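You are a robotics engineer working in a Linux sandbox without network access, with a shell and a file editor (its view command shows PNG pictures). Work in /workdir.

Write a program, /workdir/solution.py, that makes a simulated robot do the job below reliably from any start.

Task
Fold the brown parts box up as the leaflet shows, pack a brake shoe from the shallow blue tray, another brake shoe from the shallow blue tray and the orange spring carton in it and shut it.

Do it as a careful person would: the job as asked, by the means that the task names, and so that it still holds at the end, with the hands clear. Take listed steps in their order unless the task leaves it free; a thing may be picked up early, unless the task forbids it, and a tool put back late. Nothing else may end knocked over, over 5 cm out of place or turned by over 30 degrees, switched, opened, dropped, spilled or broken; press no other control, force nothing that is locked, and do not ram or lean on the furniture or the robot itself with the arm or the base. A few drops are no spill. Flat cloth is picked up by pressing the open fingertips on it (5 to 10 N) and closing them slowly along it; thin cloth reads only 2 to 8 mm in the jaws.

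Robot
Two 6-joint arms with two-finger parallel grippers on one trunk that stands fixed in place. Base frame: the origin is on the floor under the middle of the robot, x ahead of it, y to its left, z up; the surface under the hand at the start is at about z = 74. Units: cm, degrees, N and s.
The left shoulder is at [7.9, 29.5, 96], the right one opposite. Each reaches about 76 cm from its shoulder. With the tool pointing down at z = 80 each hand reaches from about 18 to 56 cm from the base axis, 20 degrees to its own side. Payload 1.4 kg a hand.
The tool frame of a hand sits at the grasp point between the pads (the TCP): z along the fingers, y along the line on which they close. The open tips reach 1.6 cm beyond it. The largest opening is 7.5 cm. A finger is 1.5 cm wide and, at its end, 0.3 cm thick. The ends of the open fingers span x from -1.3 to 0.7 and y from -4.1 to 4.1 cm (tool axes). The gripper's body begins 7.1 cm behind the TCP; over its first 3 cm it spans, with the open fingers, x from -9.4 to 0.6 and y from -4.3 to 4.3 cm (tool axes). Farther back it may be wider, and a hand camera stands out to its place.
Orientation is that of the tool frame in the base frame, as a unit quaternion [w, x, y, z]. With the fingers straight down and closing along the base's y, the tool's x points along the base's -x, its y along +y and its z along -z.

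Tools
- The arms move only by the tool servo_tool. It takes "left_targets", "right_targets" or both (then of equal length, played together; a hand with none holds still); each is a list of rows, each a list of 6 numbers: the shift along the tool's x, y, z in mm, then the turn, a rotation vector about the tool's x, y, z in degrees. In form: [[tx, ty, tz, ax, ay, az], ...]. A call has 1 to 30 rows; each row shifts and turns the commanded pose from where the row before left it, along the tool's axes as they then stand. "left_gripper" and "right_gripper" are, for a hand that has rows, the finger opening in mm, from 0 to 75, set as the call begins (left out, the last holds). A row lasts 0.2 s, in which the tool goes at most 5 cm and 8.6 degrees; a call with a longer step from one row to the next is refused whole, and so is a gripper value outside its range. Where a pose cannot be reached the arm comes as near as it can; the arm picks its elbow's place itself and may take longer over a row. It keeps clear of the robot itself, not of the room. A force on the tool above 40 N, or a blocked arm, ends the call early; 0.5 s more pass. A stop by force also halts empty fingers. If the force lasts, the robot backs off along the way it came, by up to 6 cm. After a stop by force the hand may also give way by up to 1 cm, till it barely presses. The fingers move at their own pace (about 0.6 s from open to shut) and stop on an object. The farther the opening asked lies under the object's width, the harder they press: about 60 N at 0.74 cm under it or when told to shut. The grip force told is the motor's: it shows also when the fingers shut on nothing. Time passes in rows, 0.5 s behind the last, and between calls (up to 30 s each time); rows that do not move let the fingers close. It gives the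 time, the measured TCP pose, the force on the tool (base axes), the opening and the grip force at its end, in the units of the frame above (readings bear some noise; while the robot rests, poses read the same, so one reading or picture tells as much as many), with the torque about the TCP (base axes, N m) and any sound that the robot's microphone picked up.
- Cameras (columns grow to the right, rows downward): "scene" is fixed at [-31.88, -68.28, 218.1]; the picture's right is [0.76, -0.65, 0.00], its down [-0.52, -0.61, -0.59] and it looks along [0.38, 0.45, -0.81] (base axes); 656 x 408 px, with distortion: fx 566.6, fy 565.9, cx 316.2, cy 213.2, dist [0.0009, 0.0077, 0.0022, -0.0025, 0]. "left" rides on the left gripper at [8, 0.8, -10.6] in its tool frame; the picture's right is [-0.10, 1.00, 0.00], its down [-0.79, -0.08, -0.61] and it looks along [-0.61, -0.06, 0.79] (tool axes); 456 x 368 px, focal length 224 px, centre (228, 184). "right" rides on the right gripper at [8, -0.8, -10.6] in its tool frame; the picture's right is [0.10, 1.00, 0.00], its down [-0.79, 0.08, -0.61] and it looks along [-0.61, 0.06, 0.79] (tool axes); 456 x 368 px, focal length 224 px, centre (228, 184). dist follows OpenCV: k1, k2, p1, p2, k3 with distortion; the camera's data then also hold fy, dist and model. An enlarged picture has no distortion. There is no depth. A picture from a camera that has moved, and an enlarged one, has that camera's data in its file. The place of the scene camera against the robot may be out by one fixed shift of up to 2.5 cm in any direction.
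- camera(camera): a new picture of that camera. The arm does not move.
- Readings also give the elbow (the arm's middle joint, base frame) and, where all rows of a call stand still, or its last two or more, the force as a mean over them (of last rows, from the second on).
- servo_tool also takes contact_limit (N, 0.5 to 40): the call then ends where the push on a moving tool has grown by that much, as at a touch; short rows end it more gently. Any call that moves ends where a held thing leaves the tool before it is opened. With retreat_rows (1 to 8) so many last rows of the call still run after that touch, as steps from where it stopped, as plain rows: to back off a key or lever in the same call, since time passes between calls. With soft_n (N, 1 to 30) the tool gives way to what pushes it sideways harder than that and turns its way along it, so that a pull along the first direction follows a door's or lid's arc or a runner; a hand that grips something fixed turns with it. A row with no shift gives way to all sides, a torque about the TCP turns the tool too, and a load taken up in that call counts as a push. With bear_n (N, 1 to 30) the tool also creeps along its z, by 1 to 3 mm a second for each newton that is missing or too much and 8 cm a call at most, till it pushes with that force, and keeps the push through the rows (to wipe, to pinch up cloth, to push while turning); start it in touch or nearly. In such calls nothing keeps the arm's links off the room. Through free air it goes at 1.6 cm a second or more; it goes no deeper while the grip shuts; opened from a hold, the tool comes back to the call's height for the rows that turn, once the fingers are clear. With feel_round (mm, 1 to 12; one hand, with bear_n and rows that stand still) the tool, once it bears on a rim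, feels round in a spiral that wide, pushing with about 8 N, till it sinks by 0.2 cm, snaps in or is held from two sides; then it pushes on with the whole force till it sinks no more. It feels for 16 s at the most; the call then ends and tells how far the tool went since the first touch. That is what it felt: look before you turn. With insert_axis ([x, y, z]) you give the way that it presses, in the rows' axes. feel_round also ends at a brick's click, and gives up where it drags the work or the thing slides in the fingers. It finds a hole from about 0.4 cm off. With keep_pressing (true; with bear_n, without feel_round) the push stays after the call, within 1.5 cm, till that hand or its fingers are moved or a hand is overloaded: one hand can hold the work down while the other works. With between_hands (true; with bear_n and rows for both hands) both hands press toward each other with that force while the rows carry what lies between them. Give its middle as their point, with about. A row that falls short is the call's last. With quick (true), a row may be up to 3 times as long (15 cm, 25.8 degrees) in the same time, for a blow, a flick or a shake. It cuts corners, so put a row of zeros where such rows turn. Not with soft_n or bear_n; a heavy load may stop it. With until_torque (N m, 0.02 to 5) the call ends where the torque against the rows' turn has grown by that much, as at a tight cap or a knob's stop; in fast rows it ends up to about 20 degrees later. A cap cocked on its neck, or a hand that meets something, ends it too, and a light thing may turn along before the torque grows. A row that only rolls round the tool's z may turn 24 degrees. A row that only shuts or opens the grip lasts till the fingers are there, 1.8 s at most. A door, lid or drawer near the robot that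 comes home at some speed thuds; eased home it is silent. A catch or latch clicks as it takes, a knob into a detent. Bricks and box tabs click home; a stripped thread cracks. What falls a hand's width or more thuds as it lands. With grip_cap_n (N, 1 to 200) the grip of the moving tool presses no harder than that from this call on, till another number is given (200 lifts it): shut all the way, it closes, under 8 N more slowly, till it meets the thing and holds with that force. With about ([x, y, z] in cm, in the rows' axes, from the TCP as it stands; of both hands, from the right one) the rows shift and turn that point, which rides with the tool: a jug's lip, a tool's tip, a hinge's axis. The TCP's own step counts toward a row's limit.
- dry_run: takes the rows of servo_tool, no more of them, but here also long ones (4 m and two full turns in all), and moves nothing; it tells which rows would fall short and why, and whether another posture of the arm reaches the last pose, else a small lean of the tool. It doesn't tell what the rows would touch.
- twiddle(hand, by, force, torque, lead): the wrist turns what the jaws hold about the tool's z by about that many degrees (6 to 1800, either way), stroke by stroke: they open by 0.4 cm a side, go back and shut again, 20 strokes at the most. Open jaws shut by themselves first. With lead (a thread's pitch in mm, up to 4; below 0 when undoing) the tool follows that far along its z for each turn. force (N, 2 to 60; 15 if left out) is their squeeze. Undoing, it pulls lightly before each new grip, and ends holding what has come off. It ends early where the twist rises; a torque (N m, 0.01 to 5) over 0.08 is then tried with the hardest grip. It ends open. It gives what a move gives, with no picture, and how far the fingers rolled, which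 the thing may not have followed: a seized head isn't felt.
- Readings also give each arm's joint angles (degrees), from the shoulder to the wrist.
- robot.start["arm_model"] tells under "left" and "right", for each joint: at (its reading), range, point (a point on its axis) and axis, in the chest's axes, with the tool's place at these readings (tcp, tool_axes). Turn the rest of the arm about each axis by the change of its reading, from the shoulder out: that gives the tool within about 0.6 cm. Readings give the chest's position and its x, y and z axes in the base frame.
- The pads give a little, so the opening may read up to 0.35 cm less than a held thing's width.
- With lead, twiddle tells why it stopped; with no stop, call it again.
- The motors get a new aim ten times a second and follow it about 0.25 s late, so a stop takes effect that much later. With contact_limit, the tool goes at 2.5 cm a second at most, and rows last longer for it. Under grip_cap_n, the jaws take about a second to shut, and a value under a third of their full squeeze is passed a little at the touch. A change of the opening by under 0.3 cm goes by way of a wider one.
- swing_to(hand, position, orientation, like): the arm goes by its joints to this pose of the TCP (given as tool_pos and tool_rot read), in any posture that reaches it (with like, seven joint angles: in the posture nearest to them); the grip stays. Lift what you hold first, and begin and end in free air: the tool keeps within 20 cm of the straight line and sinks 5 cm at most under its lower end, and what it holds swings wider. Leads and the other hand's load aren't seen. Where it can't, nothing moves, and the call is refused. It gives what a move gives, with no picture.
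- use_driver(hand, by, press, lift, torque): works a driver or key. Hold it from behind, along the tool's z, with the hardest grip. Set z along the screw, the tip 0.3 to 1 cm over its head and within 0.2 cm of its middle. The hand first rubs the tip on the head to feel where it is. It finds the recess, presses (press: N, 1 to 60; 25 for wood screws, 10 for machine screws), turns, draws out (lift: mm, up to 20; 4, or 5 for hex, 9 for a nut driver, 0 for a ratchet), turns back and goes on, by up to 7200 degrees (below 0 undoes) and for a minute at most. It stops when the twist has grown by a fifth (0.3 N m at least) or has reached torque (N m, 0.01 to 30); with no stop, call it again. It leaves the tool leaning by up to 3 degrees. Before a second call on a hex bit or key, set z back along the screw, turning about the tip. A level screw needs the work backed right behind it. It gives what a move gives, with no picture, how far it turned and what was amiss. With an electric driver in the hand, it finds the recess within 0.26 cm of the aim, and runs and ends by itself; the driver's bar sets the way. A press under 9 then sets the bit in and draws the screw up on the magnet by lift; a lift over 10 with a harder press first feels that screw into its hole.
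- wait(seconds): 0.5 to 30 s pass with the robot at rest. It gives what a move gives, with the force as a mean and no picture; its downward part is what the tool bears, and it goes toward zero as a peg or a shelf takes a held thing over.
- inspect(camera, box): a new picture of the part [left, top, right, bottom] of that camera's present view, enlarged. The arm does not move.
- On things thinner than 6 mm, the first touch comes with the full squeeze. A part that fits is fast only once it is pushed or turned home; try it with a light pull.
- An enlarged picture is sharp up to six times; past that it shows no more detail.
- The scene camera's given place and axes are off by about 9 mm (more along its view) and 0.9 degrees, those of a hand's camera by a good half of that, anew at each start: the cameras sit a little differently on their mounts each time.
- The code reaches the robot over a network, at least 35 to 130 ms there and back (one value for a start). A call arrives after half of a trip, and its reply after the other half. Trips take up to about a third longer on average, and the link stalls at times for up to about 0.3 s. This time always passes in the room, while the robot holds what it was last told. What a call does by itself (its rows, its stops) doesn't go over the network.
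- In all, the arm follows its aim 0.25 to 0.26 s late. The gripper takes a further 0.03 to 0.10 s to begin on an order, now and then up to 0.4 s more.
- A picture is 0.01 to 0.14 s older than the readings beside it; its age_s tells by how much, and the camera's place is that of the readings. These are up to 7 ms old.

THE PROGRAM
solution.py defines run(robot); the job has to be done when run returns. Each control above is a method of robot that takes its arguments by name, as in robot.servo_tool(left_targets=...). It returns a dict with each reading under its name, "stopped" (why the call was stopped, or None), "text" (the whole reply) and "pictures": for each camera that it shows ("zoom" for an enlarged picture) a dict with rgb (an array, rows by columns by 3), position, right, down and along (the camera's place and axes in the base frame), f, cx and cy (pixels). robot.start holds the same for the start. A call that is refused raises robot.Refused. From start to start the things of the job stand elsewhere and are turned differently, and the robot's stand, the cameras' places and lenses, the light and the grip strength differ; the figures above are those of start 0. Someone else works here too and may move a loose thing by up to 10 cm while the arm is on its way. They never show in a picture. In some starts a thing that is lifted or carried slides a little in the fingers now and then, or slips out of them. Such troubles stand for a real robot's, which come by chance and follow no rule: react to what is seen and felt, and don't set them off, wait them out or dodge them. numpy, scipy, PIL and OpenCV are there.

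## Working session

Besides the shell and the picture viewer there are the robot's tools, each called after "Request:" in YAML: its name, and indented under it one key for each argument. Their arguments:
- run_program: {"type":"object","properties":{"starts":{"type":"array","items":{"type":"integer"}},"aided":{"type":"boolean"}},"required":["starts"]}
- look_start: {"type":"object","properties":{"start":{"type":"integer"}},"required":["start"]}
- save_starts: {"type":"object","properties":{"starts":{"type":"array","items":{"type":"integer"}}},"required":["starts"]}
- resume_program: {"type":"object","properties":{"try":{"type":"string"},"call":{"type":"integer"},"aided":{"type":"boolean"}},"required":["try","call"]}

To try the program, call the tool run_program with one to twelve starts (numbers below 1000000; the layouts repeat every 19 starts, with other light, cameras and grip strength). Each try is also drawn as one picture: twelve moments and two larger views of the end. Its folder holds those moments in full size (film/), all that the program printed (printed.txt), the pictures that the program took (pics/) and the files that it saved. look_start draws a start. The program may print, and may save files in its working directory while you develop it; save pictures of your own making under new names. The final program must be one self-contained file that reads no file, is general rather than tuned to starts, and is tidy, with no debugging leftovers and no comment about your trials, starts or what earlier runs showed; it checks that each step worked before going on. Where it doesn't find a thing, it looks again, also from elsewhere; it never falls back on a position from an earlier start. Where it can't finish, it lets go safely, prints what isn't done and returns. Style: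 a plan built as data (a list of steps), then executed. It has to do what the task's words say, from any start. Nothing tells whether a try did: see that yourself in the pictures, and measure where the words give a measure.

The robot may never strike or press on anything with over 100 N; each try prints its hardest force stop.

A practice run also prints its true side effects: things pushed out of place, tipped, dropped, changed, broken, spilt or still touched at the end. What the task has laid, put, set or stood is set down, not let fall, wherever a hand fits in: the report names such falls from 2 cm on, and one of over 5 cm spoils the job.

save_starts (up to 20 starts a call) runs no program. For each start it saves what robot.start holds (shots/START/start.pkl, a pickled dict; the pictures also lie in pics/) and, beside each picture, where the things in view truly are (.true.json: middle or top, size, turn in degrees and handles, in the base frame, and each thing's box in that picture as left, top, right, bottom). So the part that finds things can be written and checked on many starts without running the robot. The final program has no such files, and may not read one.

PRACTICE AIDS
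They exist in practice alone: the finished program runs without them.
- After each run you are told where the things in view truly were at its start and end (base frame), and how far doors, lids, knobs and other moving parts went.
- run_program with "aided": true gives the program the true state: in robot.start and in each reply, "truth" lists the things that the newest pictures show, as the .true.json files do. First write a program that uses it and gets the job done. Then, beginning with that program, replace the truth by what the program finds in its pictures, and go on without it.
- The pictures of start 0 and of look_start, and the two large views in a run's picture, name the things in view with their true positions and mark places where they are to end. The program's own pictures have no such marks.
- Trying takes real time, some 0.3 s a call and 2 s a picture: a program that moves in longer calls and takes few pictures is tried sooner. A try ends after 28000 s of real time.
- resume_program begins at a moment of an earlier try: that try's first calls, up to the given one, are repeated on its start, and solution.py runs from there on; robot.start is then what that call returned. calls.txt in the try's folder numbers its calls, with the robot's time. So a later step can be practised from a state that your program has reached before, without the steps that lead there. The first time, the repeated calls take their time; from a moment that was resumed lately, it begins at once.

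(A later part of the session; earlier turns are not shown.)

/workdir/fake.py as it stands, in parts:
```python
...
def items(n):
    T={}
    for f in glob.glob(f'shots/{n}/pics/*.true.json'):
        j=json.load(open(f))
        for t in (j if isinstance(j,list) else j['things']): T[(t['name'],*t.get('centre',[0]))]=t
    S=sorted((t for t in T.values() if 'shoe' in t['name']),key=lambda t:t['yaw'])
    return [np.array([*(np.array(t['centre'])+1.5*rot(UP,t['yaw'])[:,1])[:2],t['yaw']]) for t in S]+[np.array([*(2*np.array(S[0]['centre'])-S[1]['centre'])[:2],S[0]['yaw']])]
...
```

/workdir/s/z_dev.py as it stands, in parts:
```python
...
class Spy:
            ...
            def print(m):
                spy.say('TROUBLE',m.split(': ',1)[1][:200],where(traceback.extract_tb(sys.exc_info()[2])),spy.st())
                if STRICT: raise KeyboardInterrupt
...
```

```bash
cd /workdir && ./tr.py 100_start112 251 286 "LS lfe L R F r" | cut -c1-300; sed -n 255,275p runs/100_start112/calls.txt | cut -c1-250; cat tr.py
```

```text
252 lift_off:853 39.1 23.2 -0.8  | 86 -17 |L 6.0 -9.2 11.4 d -0.2 0.1 -0.1 o7.5 F -1 0 0 r -0 0 -0 |R -7.6 -14.4 4.3 d 0.1 0.2 -0.1 o0.0 F 1 2 -1 r -0 -0 -0
253 hold:1161 39.1 23.2 -0.6  | 86 -17 |L 6.0 -9.2 11.4 d -0.1 0.1 -0.1 o7.5 F -0 -0 0 r -0 0 -0 |R -5.0 -28.0 12.0 d -0.1 0.1 0.0 o7.4 F -1 0 1 r -0 -0 0
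256 hold:845 39.1 23.2 -0.8  | 86 -17? |L -0.0 3.5 0.9 d -0.0 0.0 -0.2 o7.5 F -3 -0 3 r 0 -0 0 |R -5.1 -28.0 12.0 d -0.1 0.1 0.0 o7.4 F -1 -1 -0 r -0 -0 0
257 hold:847 39.1 23.2 -0.8  | 86 -17? |L -0.0 3.5 0.3 d 0.0 0.0 0.3 o7.5 F -4 -0 16 r -0 0 -0 |R -5.1 -28.0 12.0 d -0.0 0.1 0.0 o7.4 F -1 -1 0 r -0 -0 0
258 act:1181 39.1 23.2 -0.8  | 86 -17? |L -0.0 3.5 0.3 d 0.0 -0.0 0.3 o7.5 F -2 -1 17 r -0 0 -0 |R -5.1 -28.0 12.0 d -0.0 0.1 0.0 o6.0 F 0 0 1 r -0 -0 -0
259 act:1182 39.1 23.2 -0.8  | 86 -17 |L -0.0 3.5 0.3 d 0.0 -0.0 0.3 o7.5 F -2 -0 16 r -0 0 -0 |R -11.1 -12.9 2.5 d -0.1 -0.0 -0.0 o6.0 F 0 1 -0 r -0 -0 1
260 act:1184 39.1 23.2 -0.8  | 84 -18 |L -0.0 3.5 0.3 d 0.0 -0.0 0.3 o7.5 F -3 0 16 r -0 0 -0 |R -11.1 -12.9 2.5 d 0.0 -0.2 -0.3 o3.3 F 2 4 -1 r -1 -0 1
261 act:1185 38.8 23.4 -2.6  | 79 33 |L -0.0 3.5 0.3 d -0.0 -0.5 0.8 o7.5 F 1 0 -0 r -2 0 -0 |R -11.1 -12.9 2.5 d 2.9 0.2 0.5 o0.2 F 1 1 0 r 2 -5 -3
262 loosen:340 39.0 23.4 -2.1  | 80 18 |L -0.0 3.5 0.3 d -0.1 -0.3 0.7 o7.5 F -0 0 1 r -1 0 -0 |R -11.1 -12.9 2.5 d 2.7 0.1 0.4 o2.5 F 0 1 1 r 1 -5 -2
263 recover:350 39.0 23.4 -2.1  | 80 18 |L -0.0 3.5 0.3 d -0.1 -0.3 0.7 o7.5 F -1 -0 1 r -1 0 -0 |R -11.1 -12.9 2.5 d 2.7 0.1 0.4 o2.5 F 1 2 -0 r 1 -5 -2
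264 recover:350 39.0 23.4 -2.1  | 80 17 |L -0.0 3.5 0.3 d -0.6 -0.4 3.1 o7.5 F 0 -0 -1 r -1 1 -1 |R -8.4 -12.8 2.9 d -0.0 -0.0 -0.0 o2.5 F 1 1 -1 r -0 0 -0
265 resync:331 39.0 23.4 -2.1  | 80 17 |L -0.0 3.5 0.3 d -0.6 -0.4 3.1 o7.5 F -1 0 -0 r -1 1 -1 |R -8.4 -12.8 2.9 d -0.0 -0.0 -0.0 o2.5 F 1 2 0 r -0 0 -0
266 loosen:340 39.0 23.4 -2.1  | 80 13 |L -0.7 3.3 3.2 d -0.0 0.0 0.0 o7.5 F 0 0 1 r -0 -0 -0 |R -8.4 -12.8 2.9 d -0.0 -0.0 -0.0 o3.5 F 1 1 1 r -0 0 -0
267 recover:350 39.0 23.4 -2.1  | 80 13 |L -0.7 3.3 3.2 d -0.0 0.0 0.0 o7.5 F 0 0 -1 r -0 -0 -0 |R -8.4 -12.8 2.9 d -0.0 -0.0 -0.0 o3.5 F 1 2 0 r -0 0 -0
268 recover:350 39.0 23.4 -2.1  | 80 13 |L -0.7 3.3 3.2 d -0.0 0.0 0.0 o7.5 F -1 0 0 r -0 -0 -0 |R -8.4 -12.8 2.9 d -0.0 -0.0 -0.0 o3.5 F 0 1 0 r 0 0 0
269 watch:836 39.0 23.4 -2.1  | 80 13 |L -0.7 3.3 3.2 d -0.0 0.0 0.0 o7.5 F 0 -0 -0 r 0 -0 0 |R -7.5 -36.2 20.0 d -1.1 23.2 -17.1 o7.5 F 0 -0 0 r 6 17 -139
270 recover:350 39.0 23.4 -2.1  | 80 13 |L -0.7 3.3 3.2 d -0.0 0.0 0.0 o7.5 F 0 -0 1 r -0 -0 -0 |R -7.5 -36.2 20.0 d -1.1 23.2 -17.1 o7.5 F 0 0 -0 r 6 17 -139
271 recover:350 39.0 23.4 -2.1  | 80 13 |L -0.7 3.3 3.2 d -0.2 -0.0 2.7 o7.5 F -0 -1 -0 r -0 0 0 |R -8.5 -13.0 2.9 d 0.0 0.0 0.0 o7.5 F -0 0 -0 r 0 0 0
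272 resync:331 39.0 23.4 -2.1  | 80 13 |L -0.7 3.3 3.2 d -0.2 -0.0 2.6 o7.5 F -0 0 0 r -0 0 0 |R -8.5 -13.0 2.9 d -0.0 -0.0 -0.0 o7.5 F -0 0 -0 r 0 0 0
273 recover:350 39.0 23.4 -2.1  | 80 13 |L -0.9 3.3 5.8 d -0.0 0.0 0.0 o7.5 F -1 -1 0 r 0 0 -0 |R -8.5 -13.0 2.9 d -0.0 -0.0 -0.0 o7.5 F 0 -0 0 r 0 0 0
274 recover:350 39.0 23.4 -2.1  | 80 13 |L -0.9 3.3 5.8 d -0.0 0.0 0.0 o7.5 F -1 -1 1 r 0 0 -0 |R -8.5 -13.0 2.9 d 0.0 0.0 0.0 o7.5 F 0 -1 0 r 0 0 0
275 watch:836 39.0 23.4 -2.1  | 80 13 |L -0.9 3.3 5.8 d 0.0 0.0 0.0 o7.5 F -1 0 -1 r 0 0 0 |R -7.5 -36.2 20.0 d -1.1 23.2 -17.1 o7.5 F -1 0 0 r 6 17 -139
276 recover:350 39.0 23.4 -2.1  | 80 13 |L -0.9 3.3 5.8 d 0.0 0.0 0.0 o7.5 F -0 -1 -0 r 0 0 0 |R -7.5 -36.2 20.0 d -1.1 23.2 -17.1 o7.5 F -0 0 0 r 6 17 -139
277 recover:350 39.0 23.4 -2.1  | 80 13 |L -0.9 3.3 5.8 d -0.2 -0.1 2.8 o7.5 F 3 0 -1 r -0 1 -0 |R -8.5 -13.0 2.9 d -0.0 -0.0 -0.0 o7.5 F -1 -1 -1 r 0 0 0
278 resync:331 39.0 23.4 -2.1  | 80 13 |L -0.9 3.3 5.8 d -0.2 -0.1 2.7 o7.5 F -1 -0 1 r -0 0 0 |R -8.5 -13.0 2.9 d -0.0 -0.0 -0.0 o7.5 F -1 -1 0 r 0 0 0
279 recover:350 39.0 23.4 -2.1  | 80 13 |L -1.0 3.2 8.6 d -0.0 -0.0 0.0 o7.5 F -0 -0 0 r -0 -0 -0 |R -8.5 -13.0 2.9 d -0.0 -0.0 -0.0 o7.5 F 0 0 -0 r 0 0 0
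280 recover:350 39.0 23.4 -2.1  | 80 13 |L -1.0 3.2 8.6 d -0.0 -0.0 0.0 o7.5 F -1 -0 -0 r -0 -0 -0 |R -8.6 -13.0 2.9 d 0.0 0.0 0.0 o7.5 F -0 0 -0 r 0 0 0
281 watch:836 39.0 23.4 -2.1  | 80 13 |L -1.0 3.2 8.6 d -0.0 -0.0 0.0 o7.5 F 0 0 0 r -0 -0 -0 |R -7.5 -36.2 20.0 d -1.1 23.2 -17.1 o7.5 F 1 0 -1 r 6 17 -139
282 recover:350 39.0 23.4 -2.1  | 80 13 |L -1.0 3.2 8.6 d -0.0 -0.0 0.0 o7.5 F -1 0 -0 r -0 -0 -0 |R -7.5 -36.2 20.0 d -1.1 23.2 -17.1 o7.5 F 0 -0 0 r 6 17 -139
283 recover:350 39.0 23.4 -2.1  | 80 13 |L -1.0 3.2 8.6 d -0.3 -0.0 2.8 o7.5 F -2 -2 -1 r -0 0 0 |R -8.6 -13.0 2.9 d 0.0 0.0 0.0 o7.5 F 0 0 -1 r 0 0 0
284 resync:331 39.0 23.4 -2.1  | 80 13 |L -1.0 3.2 8.6 d -0.3 -0.0 2.7 o7.5 F 0 0 1 r -0 0 0 |R -8.6 -13.0 2.9 d 0.0 0.0 0.0 o7.5 F -0 -0 -1 r 0 0 0
285 recover:350 39.0 23.4 -2.1  | 80 13 |L -1.3 3.2 11.3 d -0.0 -0.0 0.0 o7.5 F 1 0 0 r -0 -0 -0 |R -8.6 -13.0 2.9 d 0.0 -0.0 0.0 o7.5 F 0 -0 -0 r -0 -0 -0
255 509.5 s camera
256 515.1 s servo_tool
257 517.3 s servo_tool
258 518.9 s servo_tool
259 522.9 s servo_tool
260 524.8 s servo_tool
261 525.7 s servo_tool
262 527.3 s servo_tool
263 528.1 s servo_tool
264 529.4 s servo_tool
265 530.2 s swing_to
266 531.2 s servo_tool
267 532.0 s servo_tool
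268 532.9 s servo_tool
269 533.8 s servo_tool
270 534.6 s servo_tool
271 535.9 s servo_tool
272 536.7 s swing_to
273 537.5 s servo_tool
274 538.4 s servo_tool
275 539.3 s servo_tool
#!/usr/bin/env python3
"""tr.py TRY a b "keys": trace of servo calls (truth, tip aim and miss, opening, force)"""
import sys,glob,pickle,re,numpy as np
K='x y yaw RS LS rfe lfe rbe lbe FW WT IW BW LID rw lw flap'.split(); f=lambda v,p=1:' '.join('%.*f'%(p,x) for x in v)
for d in pickle.load(open(glob.glob(f'/workdir/runs/{sys.argv[1]}*')[0]+'/trace.pkl','rb')):
    if int(sys.argv[2])<=d['n']<=int(sys.argv[3]):
        w=[x for x in d['where'].split('>') if x.split(':')[0] not in ('move','travel','wait')]; w=(['?']+w)[-1]; t=d['truth']; ks=sys.argv[4].split()
        print(d['n'],w,*([] if t is None else [f(t[:3]),'t%s'%d['tilt'] if d['tilt'] else '','|',*['%.0f%s'%(t[K.index(k)],'' if d['fresh'][K.index(k)] else '?') for k in ks if k in K]]),*['|%s %s d %s o%.1f'%(n,f(a[1]),f(a[2]-a[1]),a[3])+(' F '+f(a[4],0))*('F' in ks)+(' r '+f(a[5],0))*('r' in ks) for n,a in zip('LR',d['arms']) if a[0] or n in ks],*(['%s %s %.0f t%.0f;'%(p[0][0],f(p[1]),p[2],p[3]) for p in d['parts']] if 'parts' in ks else []))
```

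View /workdir/runs/100_start112/film.png

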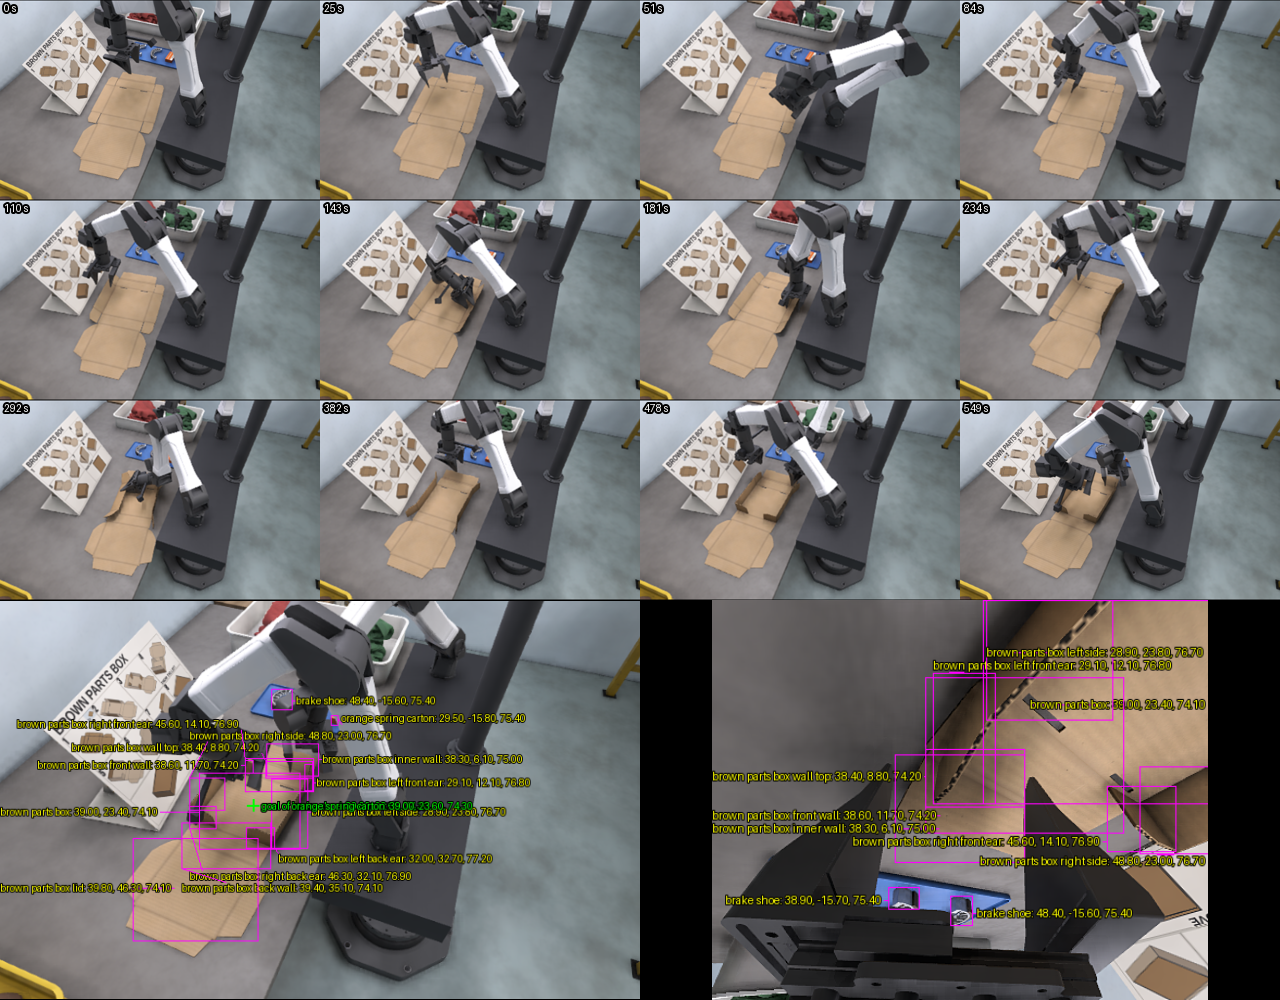

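```bash
cd /workdir && cat s/z_dev.py; python3 -c "
import pickle,numpy as np
T=pickle.load(open('runs/100_start112/trace.pkl','rb'))
print(T[0].keys())
for d in T:
    if 259<=d['n']<=270: print(d['n'],{k:v for k,v in d.items() if k not in ('truth','arms','fresh','parts')})
"; cat runs/100_start112/printed.txt | tail -20
```

```text
import sys,pickle,time,traceback,base64,zlib
np.set_printoptions(suppress=True,precision=1,linewidth=200)
SHORT={'x':'x','y':'y','yaw':'yaw','right side':'RS','left side':'LS','right front ear':'rfe','left front ear':'lfe','right back ear':'rbe','left back ear':'lbe','front wall':'FW','wall top':'WT','inner wall':'IW','back wall':'BW','lid':'LID','right lid wing':'rw','left lid wing':'lw','lid flap':'flap'}
def wrapped(degrees, period=360):
    return (degrees + period / 2) % period - period / 2


class Spy:
    def __init__(self,robot):
        self.r=robot; self.start=robot.start; self.Refused=robot.Refused; self.T={}; self.n=0; self.log=open('log.txt','w'); self.data=[]; self.pics=[]; self.bench=None; self.trace=[]; self.note(robot.start)
    def note(self,r):
        if 'time' in r: self.last=r
        self.now={t['name'].replace('brown parts box ',''):t for t in r.get('truth') or []}; self.T.update(self.now); self.all=r.get('truth') or []
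        if r.get('heard'): self.say('   HEARD',r['heard'])
    def say(self,*a):
        self.log.write(' '.join(str(x) for x in ['[%d]'%self.n]+[round(x,2) if isinstance(x,float) else x for x in a])+'\n'); self.log.flush()
    def __getattr__(self,k):
        f=getattr(self.r,k)
        def g(**kw):
            r=f(**kw); self.n+=k!='dry_run'; self.note(r)
            if k in ('camera','inspect'): self.pics.append(r)
            elif self.bench:
                b=self.bench; A=[]
                for a in b.arms:
                    old=a.read,a.opening,a.heard; a.take(r); A.append((a.name+'_targets' in kw,b.box.local(a.aim.point),b.box.local(a.present(a.aim).point),a.opening,np.array(r[a.name+'_wrist_force']),rotvec(a.present(a.aim).axes@a.aim.axes.T))); a.read,a.opening,a.heard=old
                self.trace.append(dict(n=self.n,where=where(),truth=self.truth(),fresh=[k in self.now or k in POSE for k in STATE],tilt=self.T.get('brown parts box',{}).get('tilt'),belief=b.box.values.copy(),arms=A,parts=[(t['name'][:5],t['centre'],t['yaw'],t['tilt']) for t in self.all if 'shoe' in t['name'] or 'carton' in t['name']]))
            if r.get('stopped') and 'left the tool' not in r['stopped']: self.say('   STOP',r['stopped'][:100],where())
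            return r
        return g
    def truth(self):
        T=self.T; b=T.get('brown parts box')
        if not b: return None
        piv={'back wall':(0,9.15),'front wall':(0,-9.15),'left side':(-9.65,0),'right side':(9.65,0)}
        r=sum((complex(*T[k]['pivot'][:2])-complex(*b['centre'][:2]))*complex(*piv[k]).conjugate() for k in piv if k in self.now)
        yaw=float(np.clip(np.degrees(np.angle(r)),b['yaw']-.5,b['yaw']+.5)) if r else b['yaw']
        return np.array([*b['centre'][:2],yaw]+[T.get(k,{}).get('now',0) for k in STATE[3:]])
    def st(self,keys=None):
        t=self.truth()
        if t is None: return ''
        return '%s t%s '%(t[:3],self.T['brown parts box']['tilt'])+' '.join('%s%s=%.0f'%(SHORT[k],'' if k in self.now else '?',v) for k,v in zip(STATE[3:],t[3:]) if (SHORT[k] in keys.split() if keys else abs(v)>1.5))
def where(tb=None):
    return '>'.join('%s:%d'%(f.name,f.lineno) for f in (tb or traceback.extract_stack()) if 'solution' in f.filename and f.name not in ('g','where','run','carry_out','play','wrap','<module>'))
def state(b):
    return dict(arms=[{k:v for k,v in vars(a).items() if k not in ('robot','other','reply','aim')}|dict(aim=tuple(a.aim)) for a in b.arms],values=b.box.values.copy(),loose=b.box.loose.copy(),doubts=b.box.doubts.copy(),spread=b.sight.spread.copy(),
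        bench={k:v for k,v in vars(b).items() if k not in ('robot','box','arms','left','right','sight')})
def restore(b,s):
    for a,d in zip(b.arms,s['arms']): vars(a).update(d); a.aim=Aim(*d['aim'])
    b.box.values,b.box.doubts,b.sight.spread=s['values'].copy(),s['doubts'].copy(),s['spread'].copy(); vars(b).update(s['bench']); b.box.loose=s.get('loose',b.box.loose)
def after(cls,name,fn):
    old=getattr(cls,name)
    def wrap(s,*a,**k):
        r=old(s,*a,**k); fn(s,r,*a); return r
    setattr(cls,name,wrap)
def packed(n): return [{k:({c:dict(p,rgb=cv2.imencode('.png',p['rgb'])[1]) for c,p in x.items()} if k=='pictures' else x) for k,x in r.items()} for r in spy.pics[-n:]]
def run(robot):
    global spy,print
    spy=Spy(robot); FIRST=0
    if SAVED: spy.start=spy.wait(seconds=.5)
    bench=Bench(spy); t0=time.time(); shown=np.zeros(17); P=print
    if SAVED:
        c,FIRST,s=min(((c,f,pickle.loads(s)) for c,f,s in pickle.loads(zlib.decompress(base64.b64decode(SAVED)))),key=lambda e:sum(np.linalg.norm(a.read[0]-d['read'][0]) for a,d in zip(bench.arms,e[2]['arms'])))
        restore(bench,s); spy.n+=c
    spy.bench=bench; fit0=Sight.fit
    def fit(s,views,doubts):
        pre=pickle.dumps(state(bench)); ok=fit0(s,views,doubts); t=spy.truth(); v=bench.box.values
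        spy.data.append(dict(n=spy.n,state=pre,replies=packed(len(views)),doubts=doubts,truth=t,fresh=[k in spy.now or k in POSE for k in STATE],ok=ok))
        e=v-t if t is not None else 0*v
        ch=[i for i in range(3,17) if abs(v[i]-shown[i])>2.5 or (abs(e[i])>3 and STATE[i] in spy.now)]; shown[ch]=v[ch]
        spy.say('  look' if ok else '  LOOK FAILED',v[:3],'' if t is None else 'e%s'%e[:3],*['%s=%.0f'%(SHORT[STATE[i]],v[i])+('(%+.0f)'%e[i] if abs(e[i])>1.5 else '') for i in ch],'q%.2f,%.2f,%d'%(lambda a,b,c,d:(a/(b+1),c/(d+1),c))(*sum(AG[-len(views):])))
        return ok
    Sight.fit=fit; AG=[]; after(View,'agreement',lambda s,r,*a:AG.append(r))
    after(Crease,'grip',lambda s,r:spy.say('   held',s.held_at))
    lk0=Part.likeness; loc0=Part.locate; SC=[]
    def lk(s,*a): r=lk0(s,*a); SC.append(r.max()); return r
    def loc(s,view,*args):
        p=loc0(s,view,*args); tr=[np.array([*(np.array(t['centre'])+('shoe' in s.name)*1.5*rot(UP,t['yaw'])[:,1])[:2],t['yaw']]) for t in spy.all if s.name in t['name']]
        spy.data.append(dict(n=spy.n,state=pickle.dumps(state(bench)),replies=packed(1),part=type(s).__name__,args=args,truth=tr))
        spy.say('  part %.2f'%max(SC[-13:]),p,'e%s'%wrapped(min((p-t for t in tr),key=lambda e:np.hypot(*e[:2])),180) if tr and p is not None else ''); return p
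    Part.likeness=lk; Part.locate=loc
    after(Pack,'pick_up',lambda s,r,*a:spy.say('   opening',s.right.opening))
    after(Pack,'bring',lambda s,r,pick,pitch,slot:spy.say('   brought' if r else '   LOST',pitch,s.box.place((*slot[:2],0))[:2]))
    exec(HOOKS,globals())
    states={}
    try:
        for index,(what,kind,settings) in list(enumerate(PLAN))[FIRST:LAST]:
            states[index]=(spy.n,pickle.dumps(state(bench))); spy.say('STEP',index,what,'t=%.0f/%.0f'%(spy.last['time'],time.time()-t0))
            step=kind(bench,**settings)
            def print(m):
                spy.say('TROUBLE',m.split(': ',1)[1][:200],where(traceback.extract_tb(sys.exc_info()[2])),spy.st())
                if STRICT: raise KeyboardInterrupt
            if not carry_out(bench,what,step): spy.say('FAILED',what); break
        else: states[index+1]=(spy.n,pickle.dumps(state(bench))); spy.say('ALL DONE')
    except KeyboardInterrupt: pass
    except Exception: spy.say(traceback.format_exc()[-900:])
    spy.camera(camera='scene'); spy.say('END',spy.st(),'t=%.0f/%.0f'%(spy.last['time'],time.time()-t0))
    pickle.dump(spy.trace,open('trace.pkl','wb')); pickle.dump(states,open('states.pkl','wb')); pickle.dump(spy.data,open('looks.pkl','wb'))

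dict_keys(['n', 'where', 'truth', 'fresh', 'tilt', 'belief', 'arms', 'parts'])
259 {'n': 259, 'where': 'act:1182>travel:293>move:272', 'tilt': 0, 'belief': array([ 3.86109489e+01,  2.31906241e+01, -2.05609525e-01,  8.52687954e+01,
        8.42755424e+01,  8.66855874e+01, -1.65773160e+01,  8.45225736e+01,
        8.59973592e+01,  1.88644351e-01,  4.50008804e-01,  1.80251944e+01,
        2.63216917e-01, -6.81095006e-02,  4.33152665e-01, -4.16971878e-01,
       -2.47274018e-01])}
260 {'n': 260, 'where': 'act:1184>move:272', 'tilt': 0, 'belief': array([ 3.86109489e+01,  2.31906241e+01, -2.05609525e-01,  8.52687954e+01,
        8.42755424e+01,  8.66855874e+01, -1.65773160e+01,  8.45225736e+01,
        8.59973592e+01,  1.88644351e-01,  4.50008804e-01,  1.80251944e+01,
        2.63216917e-01, -6.81095006e-02,  4.33152665e-01, -4.16971878e-01,
       -2.47274018e-01])}
261 {'n': 261, 'where': 'act:1185>move:272', 'tilt': 0, 'belief': array([ 3.86109489e+01,  2.31906241e+01, -2.05609525e-01,  8.52687954e+01,
        8.42755424e+01,  8.66855874e+01, -1.65773160e+01,  8.45225736e+01,
        8.59973592e+01,  1.88644351e-01,  4.50008804e-01,  1.80251944e+01,
        2.63216917e-01, -6.81095006e-02,  4.33152665e-01, -4.16971878e-01,
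       -2.47274018e-01])}
262 {'n': 262, 'where': 'act:1185>move:275>loosen:340', 'tilt': 0, 'belief': array([ 3.86109489e+01,  2.31906241e+01, -2.05609525e-01,  8.52687954e+01,
        8.42755424e+01,  8.66855874e+01, -1.65773160e+01,  8.45225736e+01,
        8.59973592e+01,  1.88644351e-01,  4.50008804e-01,  1.80251944e+01,
        2.63216917e-01, -6.81095006e-02,  4.33152665e-01, -4.16971878e-01,
       -2.47274018e-01])}
263 {'n': 263, 'where': 'act:1185>move:276>recover:350', 'tilt': 0, 'belief': array([ 3.86109489e+01,  2.31906241e+01, -2.05609525e-01,  8.52687954e+01,
        8.42755424e+01,  8.66855874e+01, -1.65773160e+01,  8.45225736e+01,
        8.59973592e+01,  1.88644351e-01,  4.50008804e-01,  1.80251944e+01,
        2.63216917e-01, -6.81095006e-02,  4.33152665e-01, -4.16971878e-01,
       -2.47274018e-01])}
264 {'n': 264, 'where': 'let_go:861>recover:350', 'tilt': 0, 'belief': array([ 3.86109489e+01,  2.31906241e+01, -2.05609525e-01,  8.52687954e+01,
        8.42755424e+01,  8.66855874e+01, -1.65773160e+01,  8.45225736e+01,
        8.59973592e+01,  1.88644351e-01,  4.50008804e-01,  1.80251944e+01,
        2.63216917e-01, -6.81095006e-02,  4.33152665e-01, -4.16971878e-01,
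       -2.47274018e-01])}
265 {'n': 265, 'where': 'let_go:861>recover:353>resync:331', 'tilt': 0, 'belief': array([ 3.86109489e+01,  2.31906241e+01, -2.05609525e-01,  8.52687954e+01,
        8.42755424e+01,  8.66855874e+01, -1.65773160e+01,  8.45225736e+01,
        8.59973592e+01,  1.88644351e-01,  4.50008804e-01,  1.80251944e+01,
        2.63216917e-01, -6.81095006e-02,  4.33152665e-01, -4.16971878e-01,
       -2.47274018e-01])}
266 {'n': 266, 'where': 'let_go:860>loosen:340', 'tilt': 0, 'belief': array([ 3.86109489e+01,  2.31906241e+01, -2.05609525e-01,  8.52687954e+01,
        8.42755424e+01,  8.66855874e+01, -1.65773160e+01,  8.45225736e+01,
        8.59973592e+01,  1.88644351e-01,  4.50008804e-01,  1.80251944e+01,
        2.63216917e-01, -6.81095006e-02,  4.33152665e-01, -4.16971878e-01,
       -2.47274018e-01])}
267 {'n': 267, 'where': 'let_go:861>recover:350', 'tilt': 0, 'belief': array([ 3.86109489e+01,  2.31906241e+01, -2.05609525e-01,  8.52687954e+01,
        8.42755424e+01,  8.66855874e+01, -1.65773160e+01,  8.45225736e+01,
        8.59973592e+01,  1.88644351e-01,  4.50008804e-01,  1.80251944e+01,
        2.63216917e-01, -6.81095006e-02,  4.33152665e-01, -4.16971878e-01,
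       -2.47274018e-01])}
268 {'n': 268, 'where': 'survey:865>watch:836>travel:282>recover:350', 'tilt': 0, 'belief': array([ 3.86109489e+01,  2.31906241e+01, -2.05609525e-01,  8.52687954e+01,
        8.42755424e+01,  8.66855874e+01, -1.65773160e+01,  8.45225736e+01,
        8.59973592e+01,  1.88644351e-01,  4.50008804e-01,  1.80251944e+01,
        2.63216917e-01, -6.81095006e-02,  4.33152665e-01, -4.16971878e-01,
       -2.47274018e-01])}
269 {'n': 269, 'where': 'survey:865>watch:836>travel:293>move:272', 'tilt': 0, 'belief': array([ 3.86109489e+01,  2.31906241e+01, -2.05609525e-01,  8.52687954e+01,
        8.42755424e+01,  8.66855874e+01, -1.65773160e+01,  8.45225736e+01,
        8.59973592e+01,  1.88644351e-01,  4.50008804e-01,  1.80251944e+01,
        2.63216917e-01, -6.81095006e-02,  4.33152665e-01, -4.16971878e-01,
       -2.47274018e-01])}
270 {'n': 270, 'where': 'survey:865>watch:836>travel:293>move:276>recover:350', 'tilt': 0, 'belief': array([ 3.86109489e+01,  2.31906241e+01, -2.05609525e-01,  8.52687954e+01,
        8.42755424e+01,  8.66855874e+01, -1.65773160e+01,  8.45225736e+01,
        8.59973592e+01,  1.88644351e-01,  4.50008804e-01,  1.80251944e+01,
        2.63216917e-01, -6.81095006e-02,  4.33152665e-01, -4.16971878e-01,
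       -2.47274018e-01])}
```

```bash
cd /workdir && for t in runs/100_start*; do n=$(basename $t); a=$(grep -a "STEP 10 " $t/log.txt | head -1 | sed 's/\[\([0-9]*\)\].*/\1/'); b=$(grep -a "STEP 11 " $t/log.txt | head -1 | sed 's/\[\([0-9]*\)\].*/\1/'); [ -n "$b" ] && { echo $n; ./tr.py $n $((a+7)) $b "LS lfe L R F r" | grep "act:118[2-5]\|act:1194" | cut -c1-220; }; done
```

```text
100_start100
293 act:1182 37.8 23.2 0.0  | 86? -17 |L -0.0 3.5 0.3 d -0.2 -0.0 0.5 o7.5 F -2 0 18 r 0 -0 0 |R -11.1 -12.8 2.5 d -0.1 0.0 0.1 o6.2 F -0 -0 0 r 0 -0 -0
294 act:1184 37.7 23.2 -0.2  | 86? 32 |L -0.0 3.5 0.3 d -0.2 -0.0 0.5 o7.5 F -2 1 20 r 0 -0 0 |R -11.1 -12.8 2.5 d 3.1 -0.1 0.3 o0.3 F 2 -2 -0 r 0 -6 -4
295 act:1185 37.7 23.2 -0.2  | 86? 32 |L -0.0 3.5 0.3 d -0.2 -0.0 0.5 o7.5 F -1 0 19 r 0 -0 0 |R -11.1 -12.8 2.5 d 3.1 -0.0 0.3 o0.2 F 3 -1 -0 r 0 -6 -4
300 act:1194 37.7 23.2 -0.2  | 86? 48 |L -0.0 3.5 0.3 d -0.2 -0.0 0.5 o7.5 F -2 -0 18 r -0 0 -0 |R -7.3 -11.7 11.3 d 0.1 -0.1 -0.0 o7.5 F -0 -1 -1 r -0 -0 0
303 act:1182 37.7 23.2 -0.1  | 85 48 |L 0.1 3.2 0.3 d -0.2 -0.0 0.5 o7.5 F -2 0 18 r -0 0 -0 |R -6.8 -11.7 2.9 d -0.0 -0.1 0.1 o3.5 F -1 -2 2 r 0 -0 -0
304 act:1185 37.7 23.2 -0.1  | 85 47 |L 0.1 3.2 0.3 d -0.2 -0.0 0.5 o7.5 F -2 2 18 r -0 0 -0 |R -6.8 -11.7 2.9 d 0.0 -0.1 -0.1 o0.2 F -1 -3 1 r -0 0 -0
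309 act:1194 38.2 23.5 5.0  | 84 79 |L 0.1 3.2 0.3 d -0.2 0.0 0.5 o7.5 F -1 2 18 r -1 -0 0 |R -6.2 -9.1 11.4 d 0.1 -0.0 -0.1 o7.5 F -0 -1 -1 r -0 -0 0
100_start101
276 act:1182 38.1 23.6 0.3  | 86 -18 |L 0.0 3.5 0.3 d -0.1 0.0 0.4 o7.5 F -3 -0 16 r -0 0 -0 |R -11.2 -12.8 2.5 d 0.0 0.0 -0.0 o6.2 F -1 -1 1 r -0 -0 0
277 act:1184 38.0 23.7 -0.3  | 78 33 |L 0.0 3.5 0.3 d -0.1 0.1 0.4 o7.5 F -3 0 16 r -0 0 -0 |R -11.2 -12.8 2.5 d 3.0 0.1 0.3 o0.2 F 3 -1 0 r 1 -6 -3
278 act:1185 37.9 23.7 -0.3  | 78 33 |L 0.0 3.5 0.3 d -0.1 0.1 0.4 o7.5 F -3 1 16 r -0 0 -0 |R -11.2 -12.8 2.5 d 3.0 0.2 0.3 o0.2 F 4 -1 0 r 1 -6 -3
283 act:1194 38.0 23.7 -0.3  | 85 48 |L 0.0 3.5 0.3 d -0.1 0.1 0.4 o7.5 F -2 0 16 r -0 0 -0 |R -7.4 -11.7 11.3 d 0.1 -0.1 -0.2 o7.5 F 0 0 -1 r -0 -0 0
286 act:1182 38.0 23.7 -0.3  | 85 48 |L 0.1 3.2 0.3 d -0.1 0.1 0.4 o7.5 F -3 0 15 r -0 0 -0 |R -6.8 -11.6 3.0 d 0.1 -0.0 0.0 o3.5 F 0 -0 0 r -0 -0 0
287 act:1185 38.0 23.7 -0.3  | 85 49 |L 0.1 3.2 0.3 d -0.1 0.1 0.4 o7.5 F -2 -0 15 r -0 0 -0 |R -6.8 -11.6 3.0 d 0.0 -0.1 -0.1 o0.2 F -0 -3 -0 r -0 -0 0
292 act:1194 38.6 24.2 5.5  | 83 79 |L 0.1 3.2 0.3 d -0.0 0.3 0.4 o7.5 F 0 3 17 r -0 0 0 |R -6.2 -9.1 11.4 d 0.2 -0.2 -0.0 o7.5 F 3 5 0 r -0 -0 -0
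100_start102
252 act:1182 37.6 23.3 0.0  | 86 -17 |L -0.0 3.5 0.3 d -0.3 0.1 0.5 o7.5 F -0 -1 15 r 0 -0 -0 |R -11.1 -12.9 2.5 d -0.2 0.1 0.0 o6.1 F 1 0 1 r 0 -0 -0
253 act:1184 37.5 23.3 -0.5  | 79 31 |L -0.0 3.5 0.3 d -0.3 0.1 0.5 o7.5 F -0 1 16 r 0 0 -0 |R -11.1 -12.9 2.5 d 3.0 0.0 0.3 o0.3 F 4 -0 1 r 0 -6 -3
254 act:1185 37.5 23.3 -0.5  | 79 32 |L -0.0 3.5 0.3 d -0.3 0.1 0.5 o7.5 F -1 1 16 r 0 0 -0 |R -11.1 -12.9 2.5 d 3.0 0.0 0.3 o0.2 F 4 1 1 r 1 -6 -3
259 act:1194 37.5 23.3 -0.5  | 85 47 |L -0.0 3.5 0.3 d -0.3 0.1 0.5 o7.5 F -0 0 16 r 0 0 -0 |R -7.4 -11.7 11.3 d 0.1 -0.0 -0.1 o7.5 F 0 -0 -0 r -0 0 0
262 act:1182 37.5 23.3 -0.5  | 85 47 |L 0.2 3.3 0.3 d -0.3 0.1 0.5 o7.5 F -1 0 15 r 0 0 -0 |R -6.8 -11.7 2.9 d 0.0 0.1 0.1 o3.5 F 0 0 0 r 0 -0 0
263 act:1185 37.5 23.3 -0.5  | 85 48 |L 0.2 3.3 0.3 d -0.3 0.1 0.5 o7.5 F 0 1 16 r 0 0 -0 |R -6.8 -11.7 2.9 d 0.0 0.1 0.0 o0.2 F -1 -1 1 r 0 -0 0
268 act:1194 38.2 24.0 5.6  | 83 78 |L 0.2 3.3 0.3 d -0.2 0.5 0.5 o7.5 F 0 1 17 r -0 -0 1 |R -6.2 -9.1 11.4 d 0.1 -0.1 -0.1 o7.5 F 0 -1 -0 r -0 -0 0
100_start104
278 act:1182 39.2 22.3 0.0  | 86 -17 |L 0.0 3.5 0.3 d -0.1 0.1 0.3 o7.5 F -1 0 15 r -0 0 0 |R -11.1 -12.9 2.5 d -0.0 -0.0 0.0 o6.0 F -0 1 1 r -0 0 -0
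279 act:1184 39.1 22.3 -0.3  | 78 30 |L 0.0 3.5 0.3 d -0.1 0.0 0.3 o7.5 F -2 1 14 r -0 0 -0 |R -11.1 -12.9 2.5 d 2.9 0.1 0.2 o0.3 F 3 -1 -1 r 0 -6 -3
280 act:1185 39.1 22.3 -0.3  | 78 30 |L 0.0 3.5 0.3 d -0.1 0.0 0.3 o7.5 F -0 1 15 r -0 0 -0 |R -11.1 -12.9 2.5 d 2.9 0.1 0.2 o0.3 F 3 -1 0 r 0 -6 -3
285 act:1194 39.1 22.3 -0.3  | 85 45 |L 0.0 3.5 0.3 d -0.1 0.0 0.3 o7.5 F -1 0 16 r -0 0 -0 |R -7.5 -11.8 11.3 d 0.0 -0.2 -0.1 o7.5 F 1 -0 -0 r -0 -0 -0
288 act:1182 39.1 22.3 -0.3  | 85 45 |L 0.2 3.1 0.3 d -0.1 0.0 0.3 o7.5 F -0 -1 15 r -0 0 -0 |R -7.0 -11.6 3.1 d 0.1 -0.0 0.1 o3.5 F 2 2 1 r -0 0 -0
289 act:1185 39.1 22.3 -0.3  | 85 48 |L 0.2 3.1 0.3 d -0.1 0.0 0.3 o7.5 F 0 -0 15 r -0 0 -0 |R -7.0 -11.6 3.1 d 0.2 0.1 -0.1 o0.2 F 0 -1 -0 r 0 -1 -0
294 act:1194 39.5 22.7 4.6  | 84 79 |L 0.2 3.1 0.3 d -0.2 0.3 0.3 o7.5 F -2 2 16 r -0 -0 -0 |R -6.2 -9.1 11.4 d 0.1 -0.2 -0.1 o7.5 F 1 -1 -1 r -0 -0 -0
100_start105
322 act:1182 39.0 22.9 0.6  | 86 -18 |L -0.0 3.5 0.3 d -0.2 0.1 0.3 o7.5 F -2 -0 15 r 0 0 -0 |R -11.2 -12.8 2.5 d 0.1 -0.0 -0.0 o6.0 F -0 -1 0 r 0 -0 0
323 act:1184 38.9 22.9 0.0  | 79 30 |L -0.0 3.5 0.3 d -0.3 0.1 0.3 o7.5 F -1 0 14 r 0 0 -0 |R -11.2 -12.8 2.5 d 2.9 0.1 0.3 o0.2 F 3 -2 1 r 1 -5 -3
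324 act:1185 38.9 22.9 0.0  | 79 30 |L -0.0 3.5 0.3 d -0.3 0.1 0.3 o7.5 F -3 1 16 r 0 0 -0 |R -11.2 -12.8 2.5 d 2.9 0.1 0.3 o0.2 F 3 -2 0 r 1 -5 -3
329 act:1194 38.9 22.9 0.0  | 85 46 |L -0.0 3.5 0.3 d -0.3 0.1 0.3 o7.5 F -2 0 15 r 0 0 -0 |R -7.5 -11.8 11.3 d 0.2 -0.1 -0.2 o7.5 F -1 -2 -1 r -1 0 -0
332 act:1182 38.9 22.9 0.0  | 85 46 |L 0.2 3.1 0.3 d -0.3 0.1 0.3 o7.5 F -1 0 15 r 0 0 -0 |R -6.9 -11.8 2.9 d 0.0 0.0 0.2 o3.5 F 0 -0 0 r 0 -0 -0
333 act:1185 38.9 22.9 0.0  | 85 46 |L 0.2 3.1 0.3 d -0.3 0.1 0.3 o7.5 F -2 -0 15 r 0 0 -0 |R -6.9 -11.8 2.9 d -0.0 0.0 0.1 o0.2 F 0 -2 1 r 0 -0 -0
338 act:1194 39.4 23.1 4.5  | 84 79 |L 0.2 3.1 0.3 d -0.2 0.2 0.3 o7.5 F 0 2 16 r -1 -0 -0 |R -6.2 -9.1 11.4 d 0.1 0.1 0.2 o7.5 F -1 -1 0 r 0 -0 -0
100_start107
308 act:1182 37.7 23.4 0.1  | 86 -18 |L 0.0 3.5 0.3 d -0.1 0.0 0.4 o7.5 F -2 0 17 r -0 0 -0 |R -11.2 -12.8 2.5 d -0.0 0.0 0.1 o6.1 F 1 -0 1 r 0 0 0
309 act:1184 37.6 23.4 0.0  | 79 31 |L 0.0 3.5 0.3 d -0.2 0.1 0.4 o7.5 F -3 0 18 r -0 0 -0 |R -11.2 -12.8 2.5 d 2.9 -0.1 0.3 o0.2 F 2 -1 2 r 0 -6 -3
310 act:1185 37.6 23.4 -0.3  | 79 31 |L 0.0 3.5 0.3 d -0.2 0.1 0.4 o7.5 F -1 1 17 r -0 0 -0 |R -11.2 -12.8 2.5 d 3.0 -0.1 0.3 o0.2 F 4 -1 1 r 0 -6 -3
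315 act:1194 37.6 23.4 -0.3  | 85 46 |L 0.0 3.5 0.3 d -0.2 0.1 0.4 o7.5 F -2 1 17 r -0 0 -1 |R -7.4 -11.8 11.3 d 0.1 -0.1 -0.1 o7.5 F 0 -1 -0 r -1 -0 0
318 act:1182 37.6 23.4 -0.3  | 85 46 |L 0.2 3.3 0.3 d -0.2 0.1 0.4 o7.5 F -1 0 16 r -0 0 -1 |R -6.9 -11.7 2.9 d -0.1 -0.0 0.0 o3.5 F -2 -4 0 r -0 -0 -0
319 act:1185 37.6 23.4 -0.3  | 85 47 |L 0.2 3.3 0.3 d -0.2 0.1 0.4 o7.5 F -1 0 17 r -0 0 -1 |R -6.9 -11.7 2.9 d -0.0 -0.0 -0.2 o0.2 F -2 -2 0 r -0 -0 -0
324 act:1194 38.1 23.9 5.2  | 84 79 |L 0.2 3.3 0.3 d -0.1 0.2 0.4 o7.5 F -1 3 17 r -1 0 0 |R -6.2 -9.1 11.4 d 0.1 -0.1 -0.1 o7.5 F 0 -1 -0 r -0 -0 -0
100_start108
305 act:1182 36.4 23.5 1.2  | 85 -17 |L -0.0 3.5 0.3 d -0.2 0.0 0.5 o7.5 F -2 0 17 r -0 0 -0 |R -11.1 -12.8 2.5 d -0.1 -0.1 0.0 o6.0 F 0 -0 0 r -0 0 0
306 act:1184 36.4 23.5 1.2  | 85 -17 |L -0.0 3.5 0.3 d -0.2 0.0 0.5 o7.5 F -1 1 18 r -0 0 -0 |R -11.1 -12.8 2.5 d -0.1 -0.2 -0.2 o3.0 F 1 0 0 r -1 0 1
307 act:1185 36.4 23.5 0.9  | 80 30 |L -0.0 3.5 0.3 d -0.2 -0.0 0.5 o7.5 F -2 1 17 r -0 0 -0 |R -11.1 -12.8 2.5 d 3.1 -0.1 0.3 o0.2 F 5 -0 1 r 1 -5 -3
312 act:1194 36.4 23.5 0.9  | 85 44 |L -0.0 3.5 0.3 d -0.2 -0.0 0.5 o7.5 F -2 1 18 r -0 0 -0 |R -7.5 -11.8 11.3 d 0.1 0.0 -0.3 o7.5 F -0 -0 -1 r -0 -0 0
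315 act:1182 36.4 23.5 1.1  | 85 44 |L 0.1 3.3 0.3 d -0.2 -0.0 0.5 o7.5 F -2 1 18 r -0 0 -0 |R -7.0 -11.8 2.9 d -0.1 -0.0 0.0 o3.5 F -0 -0 0 r -0 -0 -0
316 act:1185 36.4 23.5 1.1  | 85 44 |L 0.1 3.3 0.3 d -0.2 -0.0 0.5 o7.5 F -2 1 18 r -0 0 -0 |R -7.0 -11.8 2.9 d 0.1 0.0 -0.2 o0.2 F -0 0 0 r 0 -0 -0
321 act:1194 37.1 24.0 6.2  | 83 79 |L 0.1 3.3 0.3 d 0.1 0.3 0.5 o7.5 F -1 2 18 r -1 -0 1 |R -6.2 -9.1 11.4 d 0.3 0.1 0.0 o7.5 F 0 -0 -0 r -1 -0 -0
100_start96
287 act:1182 37.1 22.6 0.8  | 86 -18 |L 0.0 3.5 0.3 d -0.2 0.3 0.5 o7.5 F -1 0 16 r -0 -0 0 |R -11.2 -12.8 2.5 d -0.1 -0.1 -0.1 o5.9 F 1 2 -0 r 0 -0 0
288 act:1184 37.0 22.6 0.3  | 80 26 |L 0.0 3.5 0.3 d -0.3 0.3 0.5 o7.5 F -1 0 17 r -0 0 -0 |R -11.2 -12.8 2.5 d 2.7 -0.2 0.1 o0.3 F 5 -0 2 r 0 -5 -3
289 act:1185 37.0 22.6 0.3  | 80 27 |L 0.0 3.5 0.3 d -0.3 0.3 0.5 o7.5 F -1 1 18 r -0 0 -0 |R -11.2 -12.8 2.5 d 2.7 -0.2 0.1 o0.2 F 5 -2 1 r 0 -5 -3
294 act:1194 37.0 22.6 0.3  | 85 42 |L 0.0 3.5 0.3 d -0.3 0.3 0.5 o7.5 F -0 -1 16 r -0 0 -0 |R -7.7 -12.0 11.3 d 0.1 -0.1 -0.1 o7.5 F 1 2 0 r -0 -0 0
297 act:1182 37.0 22.6 0.3  | 85 42 |L 0.1 3.2 0.3 d -0.3 0.3 0.5 o7.5 F -2 -0 17 r -0 0 -0 |R -7.1 -11.9 2.9 d -0.1 -0.0 -0.0 o3.5 F -2 -4 1 r -0 0 -0
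298 act:1185 37.0 22.6 0.3  | 85 42 |L 0.1 3.2 0.3 d -0.3 0.3 0.5 o7.5 F -2 0 17 r -0 0 -0 |R -7.1 -11.9 2.9 d -0.1 -0.1 -0.2 o0.2 F 1 0 -0 r -0 0 -0
303 act:1194 37.3 22.8 4.4  | 85 79 |L 0.1 3.2 0.3 d -0.3 0.2 0.5 o7.5 F -1 2 18 r -1 -0 0 |R -6.2 -9.1 11.4 d 0.2 -0.1 -0.1 o7.5 F 1 2 -0 r -0 -0 -0
100_start98
277 act:1182 38.7 22.7 -0.5  | 86 -18 |L -0.0 3.5 0.3 d -0.3 -0.1 0.4 o7.4 F -3 -1 15 r -0 0 -0 |R -11.1 -12.8 2.5 d -0.0 -0.1 0.2 o6.2 F 2 3 1 r 0 -0 -0
278 act:1184 38.7 22.7 -0.6  | 78 26 |L -0.0 3.5 0.3 d -0.3 -0.1 0.4 o7.4 F -2 -1 15 r -0 0 -0 |R -11.1 -12.8 2.5 d 2.7 -0.4 0.3 o0.4 F 3 -3 2 r -0 -5 -3
279 act:1185 38.7 22.7 -0.6  | 78 26 |L -0.0 3.5 0.3 d -0.3 -0.1 0.4 o7.4 F -1 1 15 r -0 0 -1 |R -11.1 -12.8 2.5 d 2.8 -0.3 0.3 o0.4 F 4 -1 1 r -0 -5 -3
284 act:1194 38.7 22.7 -0.6  | 85 48 |L -0.0 3.5 0.3 d -0.3 -0.1 0.4 o7.4 F -1 0 14 r -0 0 -1 |R -7.3 -11.7 11.3 d -0.0 -0.3 -0.1 o7.5 F 1 -0 -0 r -0 -0 0
287 act:1182 38.7 22.7 -0.6  | 85 48 |L 0.1 3.2 0.3 d -0.3 -0.1 0.4 o7.4 F -1 -2 14 r -0 0 -1 |R -6.8 -11.7 2.9 d -0.0 -0.1 0.1 o3.5 F 2 1 -0 r 0 -0 0
288 act:1185 38.7 22.7 -0.6  | 85 47 |L 0.1 3.2 0.3 d -0.3 -0.1 0.4 o7.4 F -1 1 15 r -0 0 -1 |R -6.8 -11.7 2.9 d 0.0 -0.1 0.1 o0.2 F -0 -1 1 r 0 -0 0
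293 act:1194 39.1 22.9 4.4  | 84 79 |L 0.1 3.2 0.3 d -0.3 0.2 0.4 o7.5 F -2 2 16 r -1 0 -0 |R -6.2 -9.1 11.4 d 0.1 -0.2 0.0 o7.5 F 0 1 0 r -0 -1 -0
100_start99
283 act:1182 38.9 23.0 -0.9  | 86 -17 |L 0.0 3.5 0.3 d -0.2 -0.0 0.3 o7.5 F -0 0 16 r 0 -0 -0 |R -11.1 -12.8 2.5 d 0.0 0.1 0.1 o6.0 F -1 0 0 r -0 -0 0
284 act:1184 38.9 23.0 -0.9  | 86 -17 |L 0.0 3.5 0.3 d -0.2 -0.0 0.3 o7.5 F -1 1 17 r 0 -0 -0 |R -11.1 -12.8 2.5 d -0.1 -0.1 -0.2 o3.3 F 2 4 -1 r -0 -0 0
285 act:1185 38.7 23.0 -1.8  | 80 31 |L 0.0 3.5 0.3 d -0.3 -0.0 0.3 o7.5 F -2 1 17 r 0 0 -0 |R -11.1 -12.8 2.5 d 2.9 0.0 0.4 o0.2 F 5 -1 -0 r 1 -5 -2
290 act:1194 38.7 23.0 -1.8  | 85 46 |L 0.0 3.5 0.3 d -0.3 -0.0 0.3 o7.5 F -2 1 17 r 0 0 -0 |R -7.5 -11.9 11.3 d 0.1 -0.1 -0.2 o7.5 F 1 1 1 r -0 -0 -0
293 act:1182 38.7 23.0 -1.8  | 85 46 |L 0.2 3.2 0.3 d -0.3 -0.1 0.3 o7.5 F -2 1 17 r 0 0 -0 |R -6.9 -11.8 2.9 d 0.0 -0.1 0.3 o3.5 F 1 -1 -0 r 0 -0 0
294 act:1185 38.7 23.0 -1.8  | 85 46 |L 0.2 3.2 0.3 d -0.3 -0.1 0.3 o7.5 F -2 0 18 r 0 0 -0 |R -6.9 -11.8 2.9 d 0.1 0.0 0.2 o0.2 F -0 -1 0 r 0 -0 0
299 act:1194 39.2 23.2 2.4  | 84 80 |L 0.2 3.2 0.3 d -0.2 -0.0 0.3 o7.5 F -1 2 17 r -1 -0 0 |R -6.2 -9.1 11.4 d -0.0 -0.2 -0.1 o7.5 F -2 -7 -1 r -1 -0 0
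```

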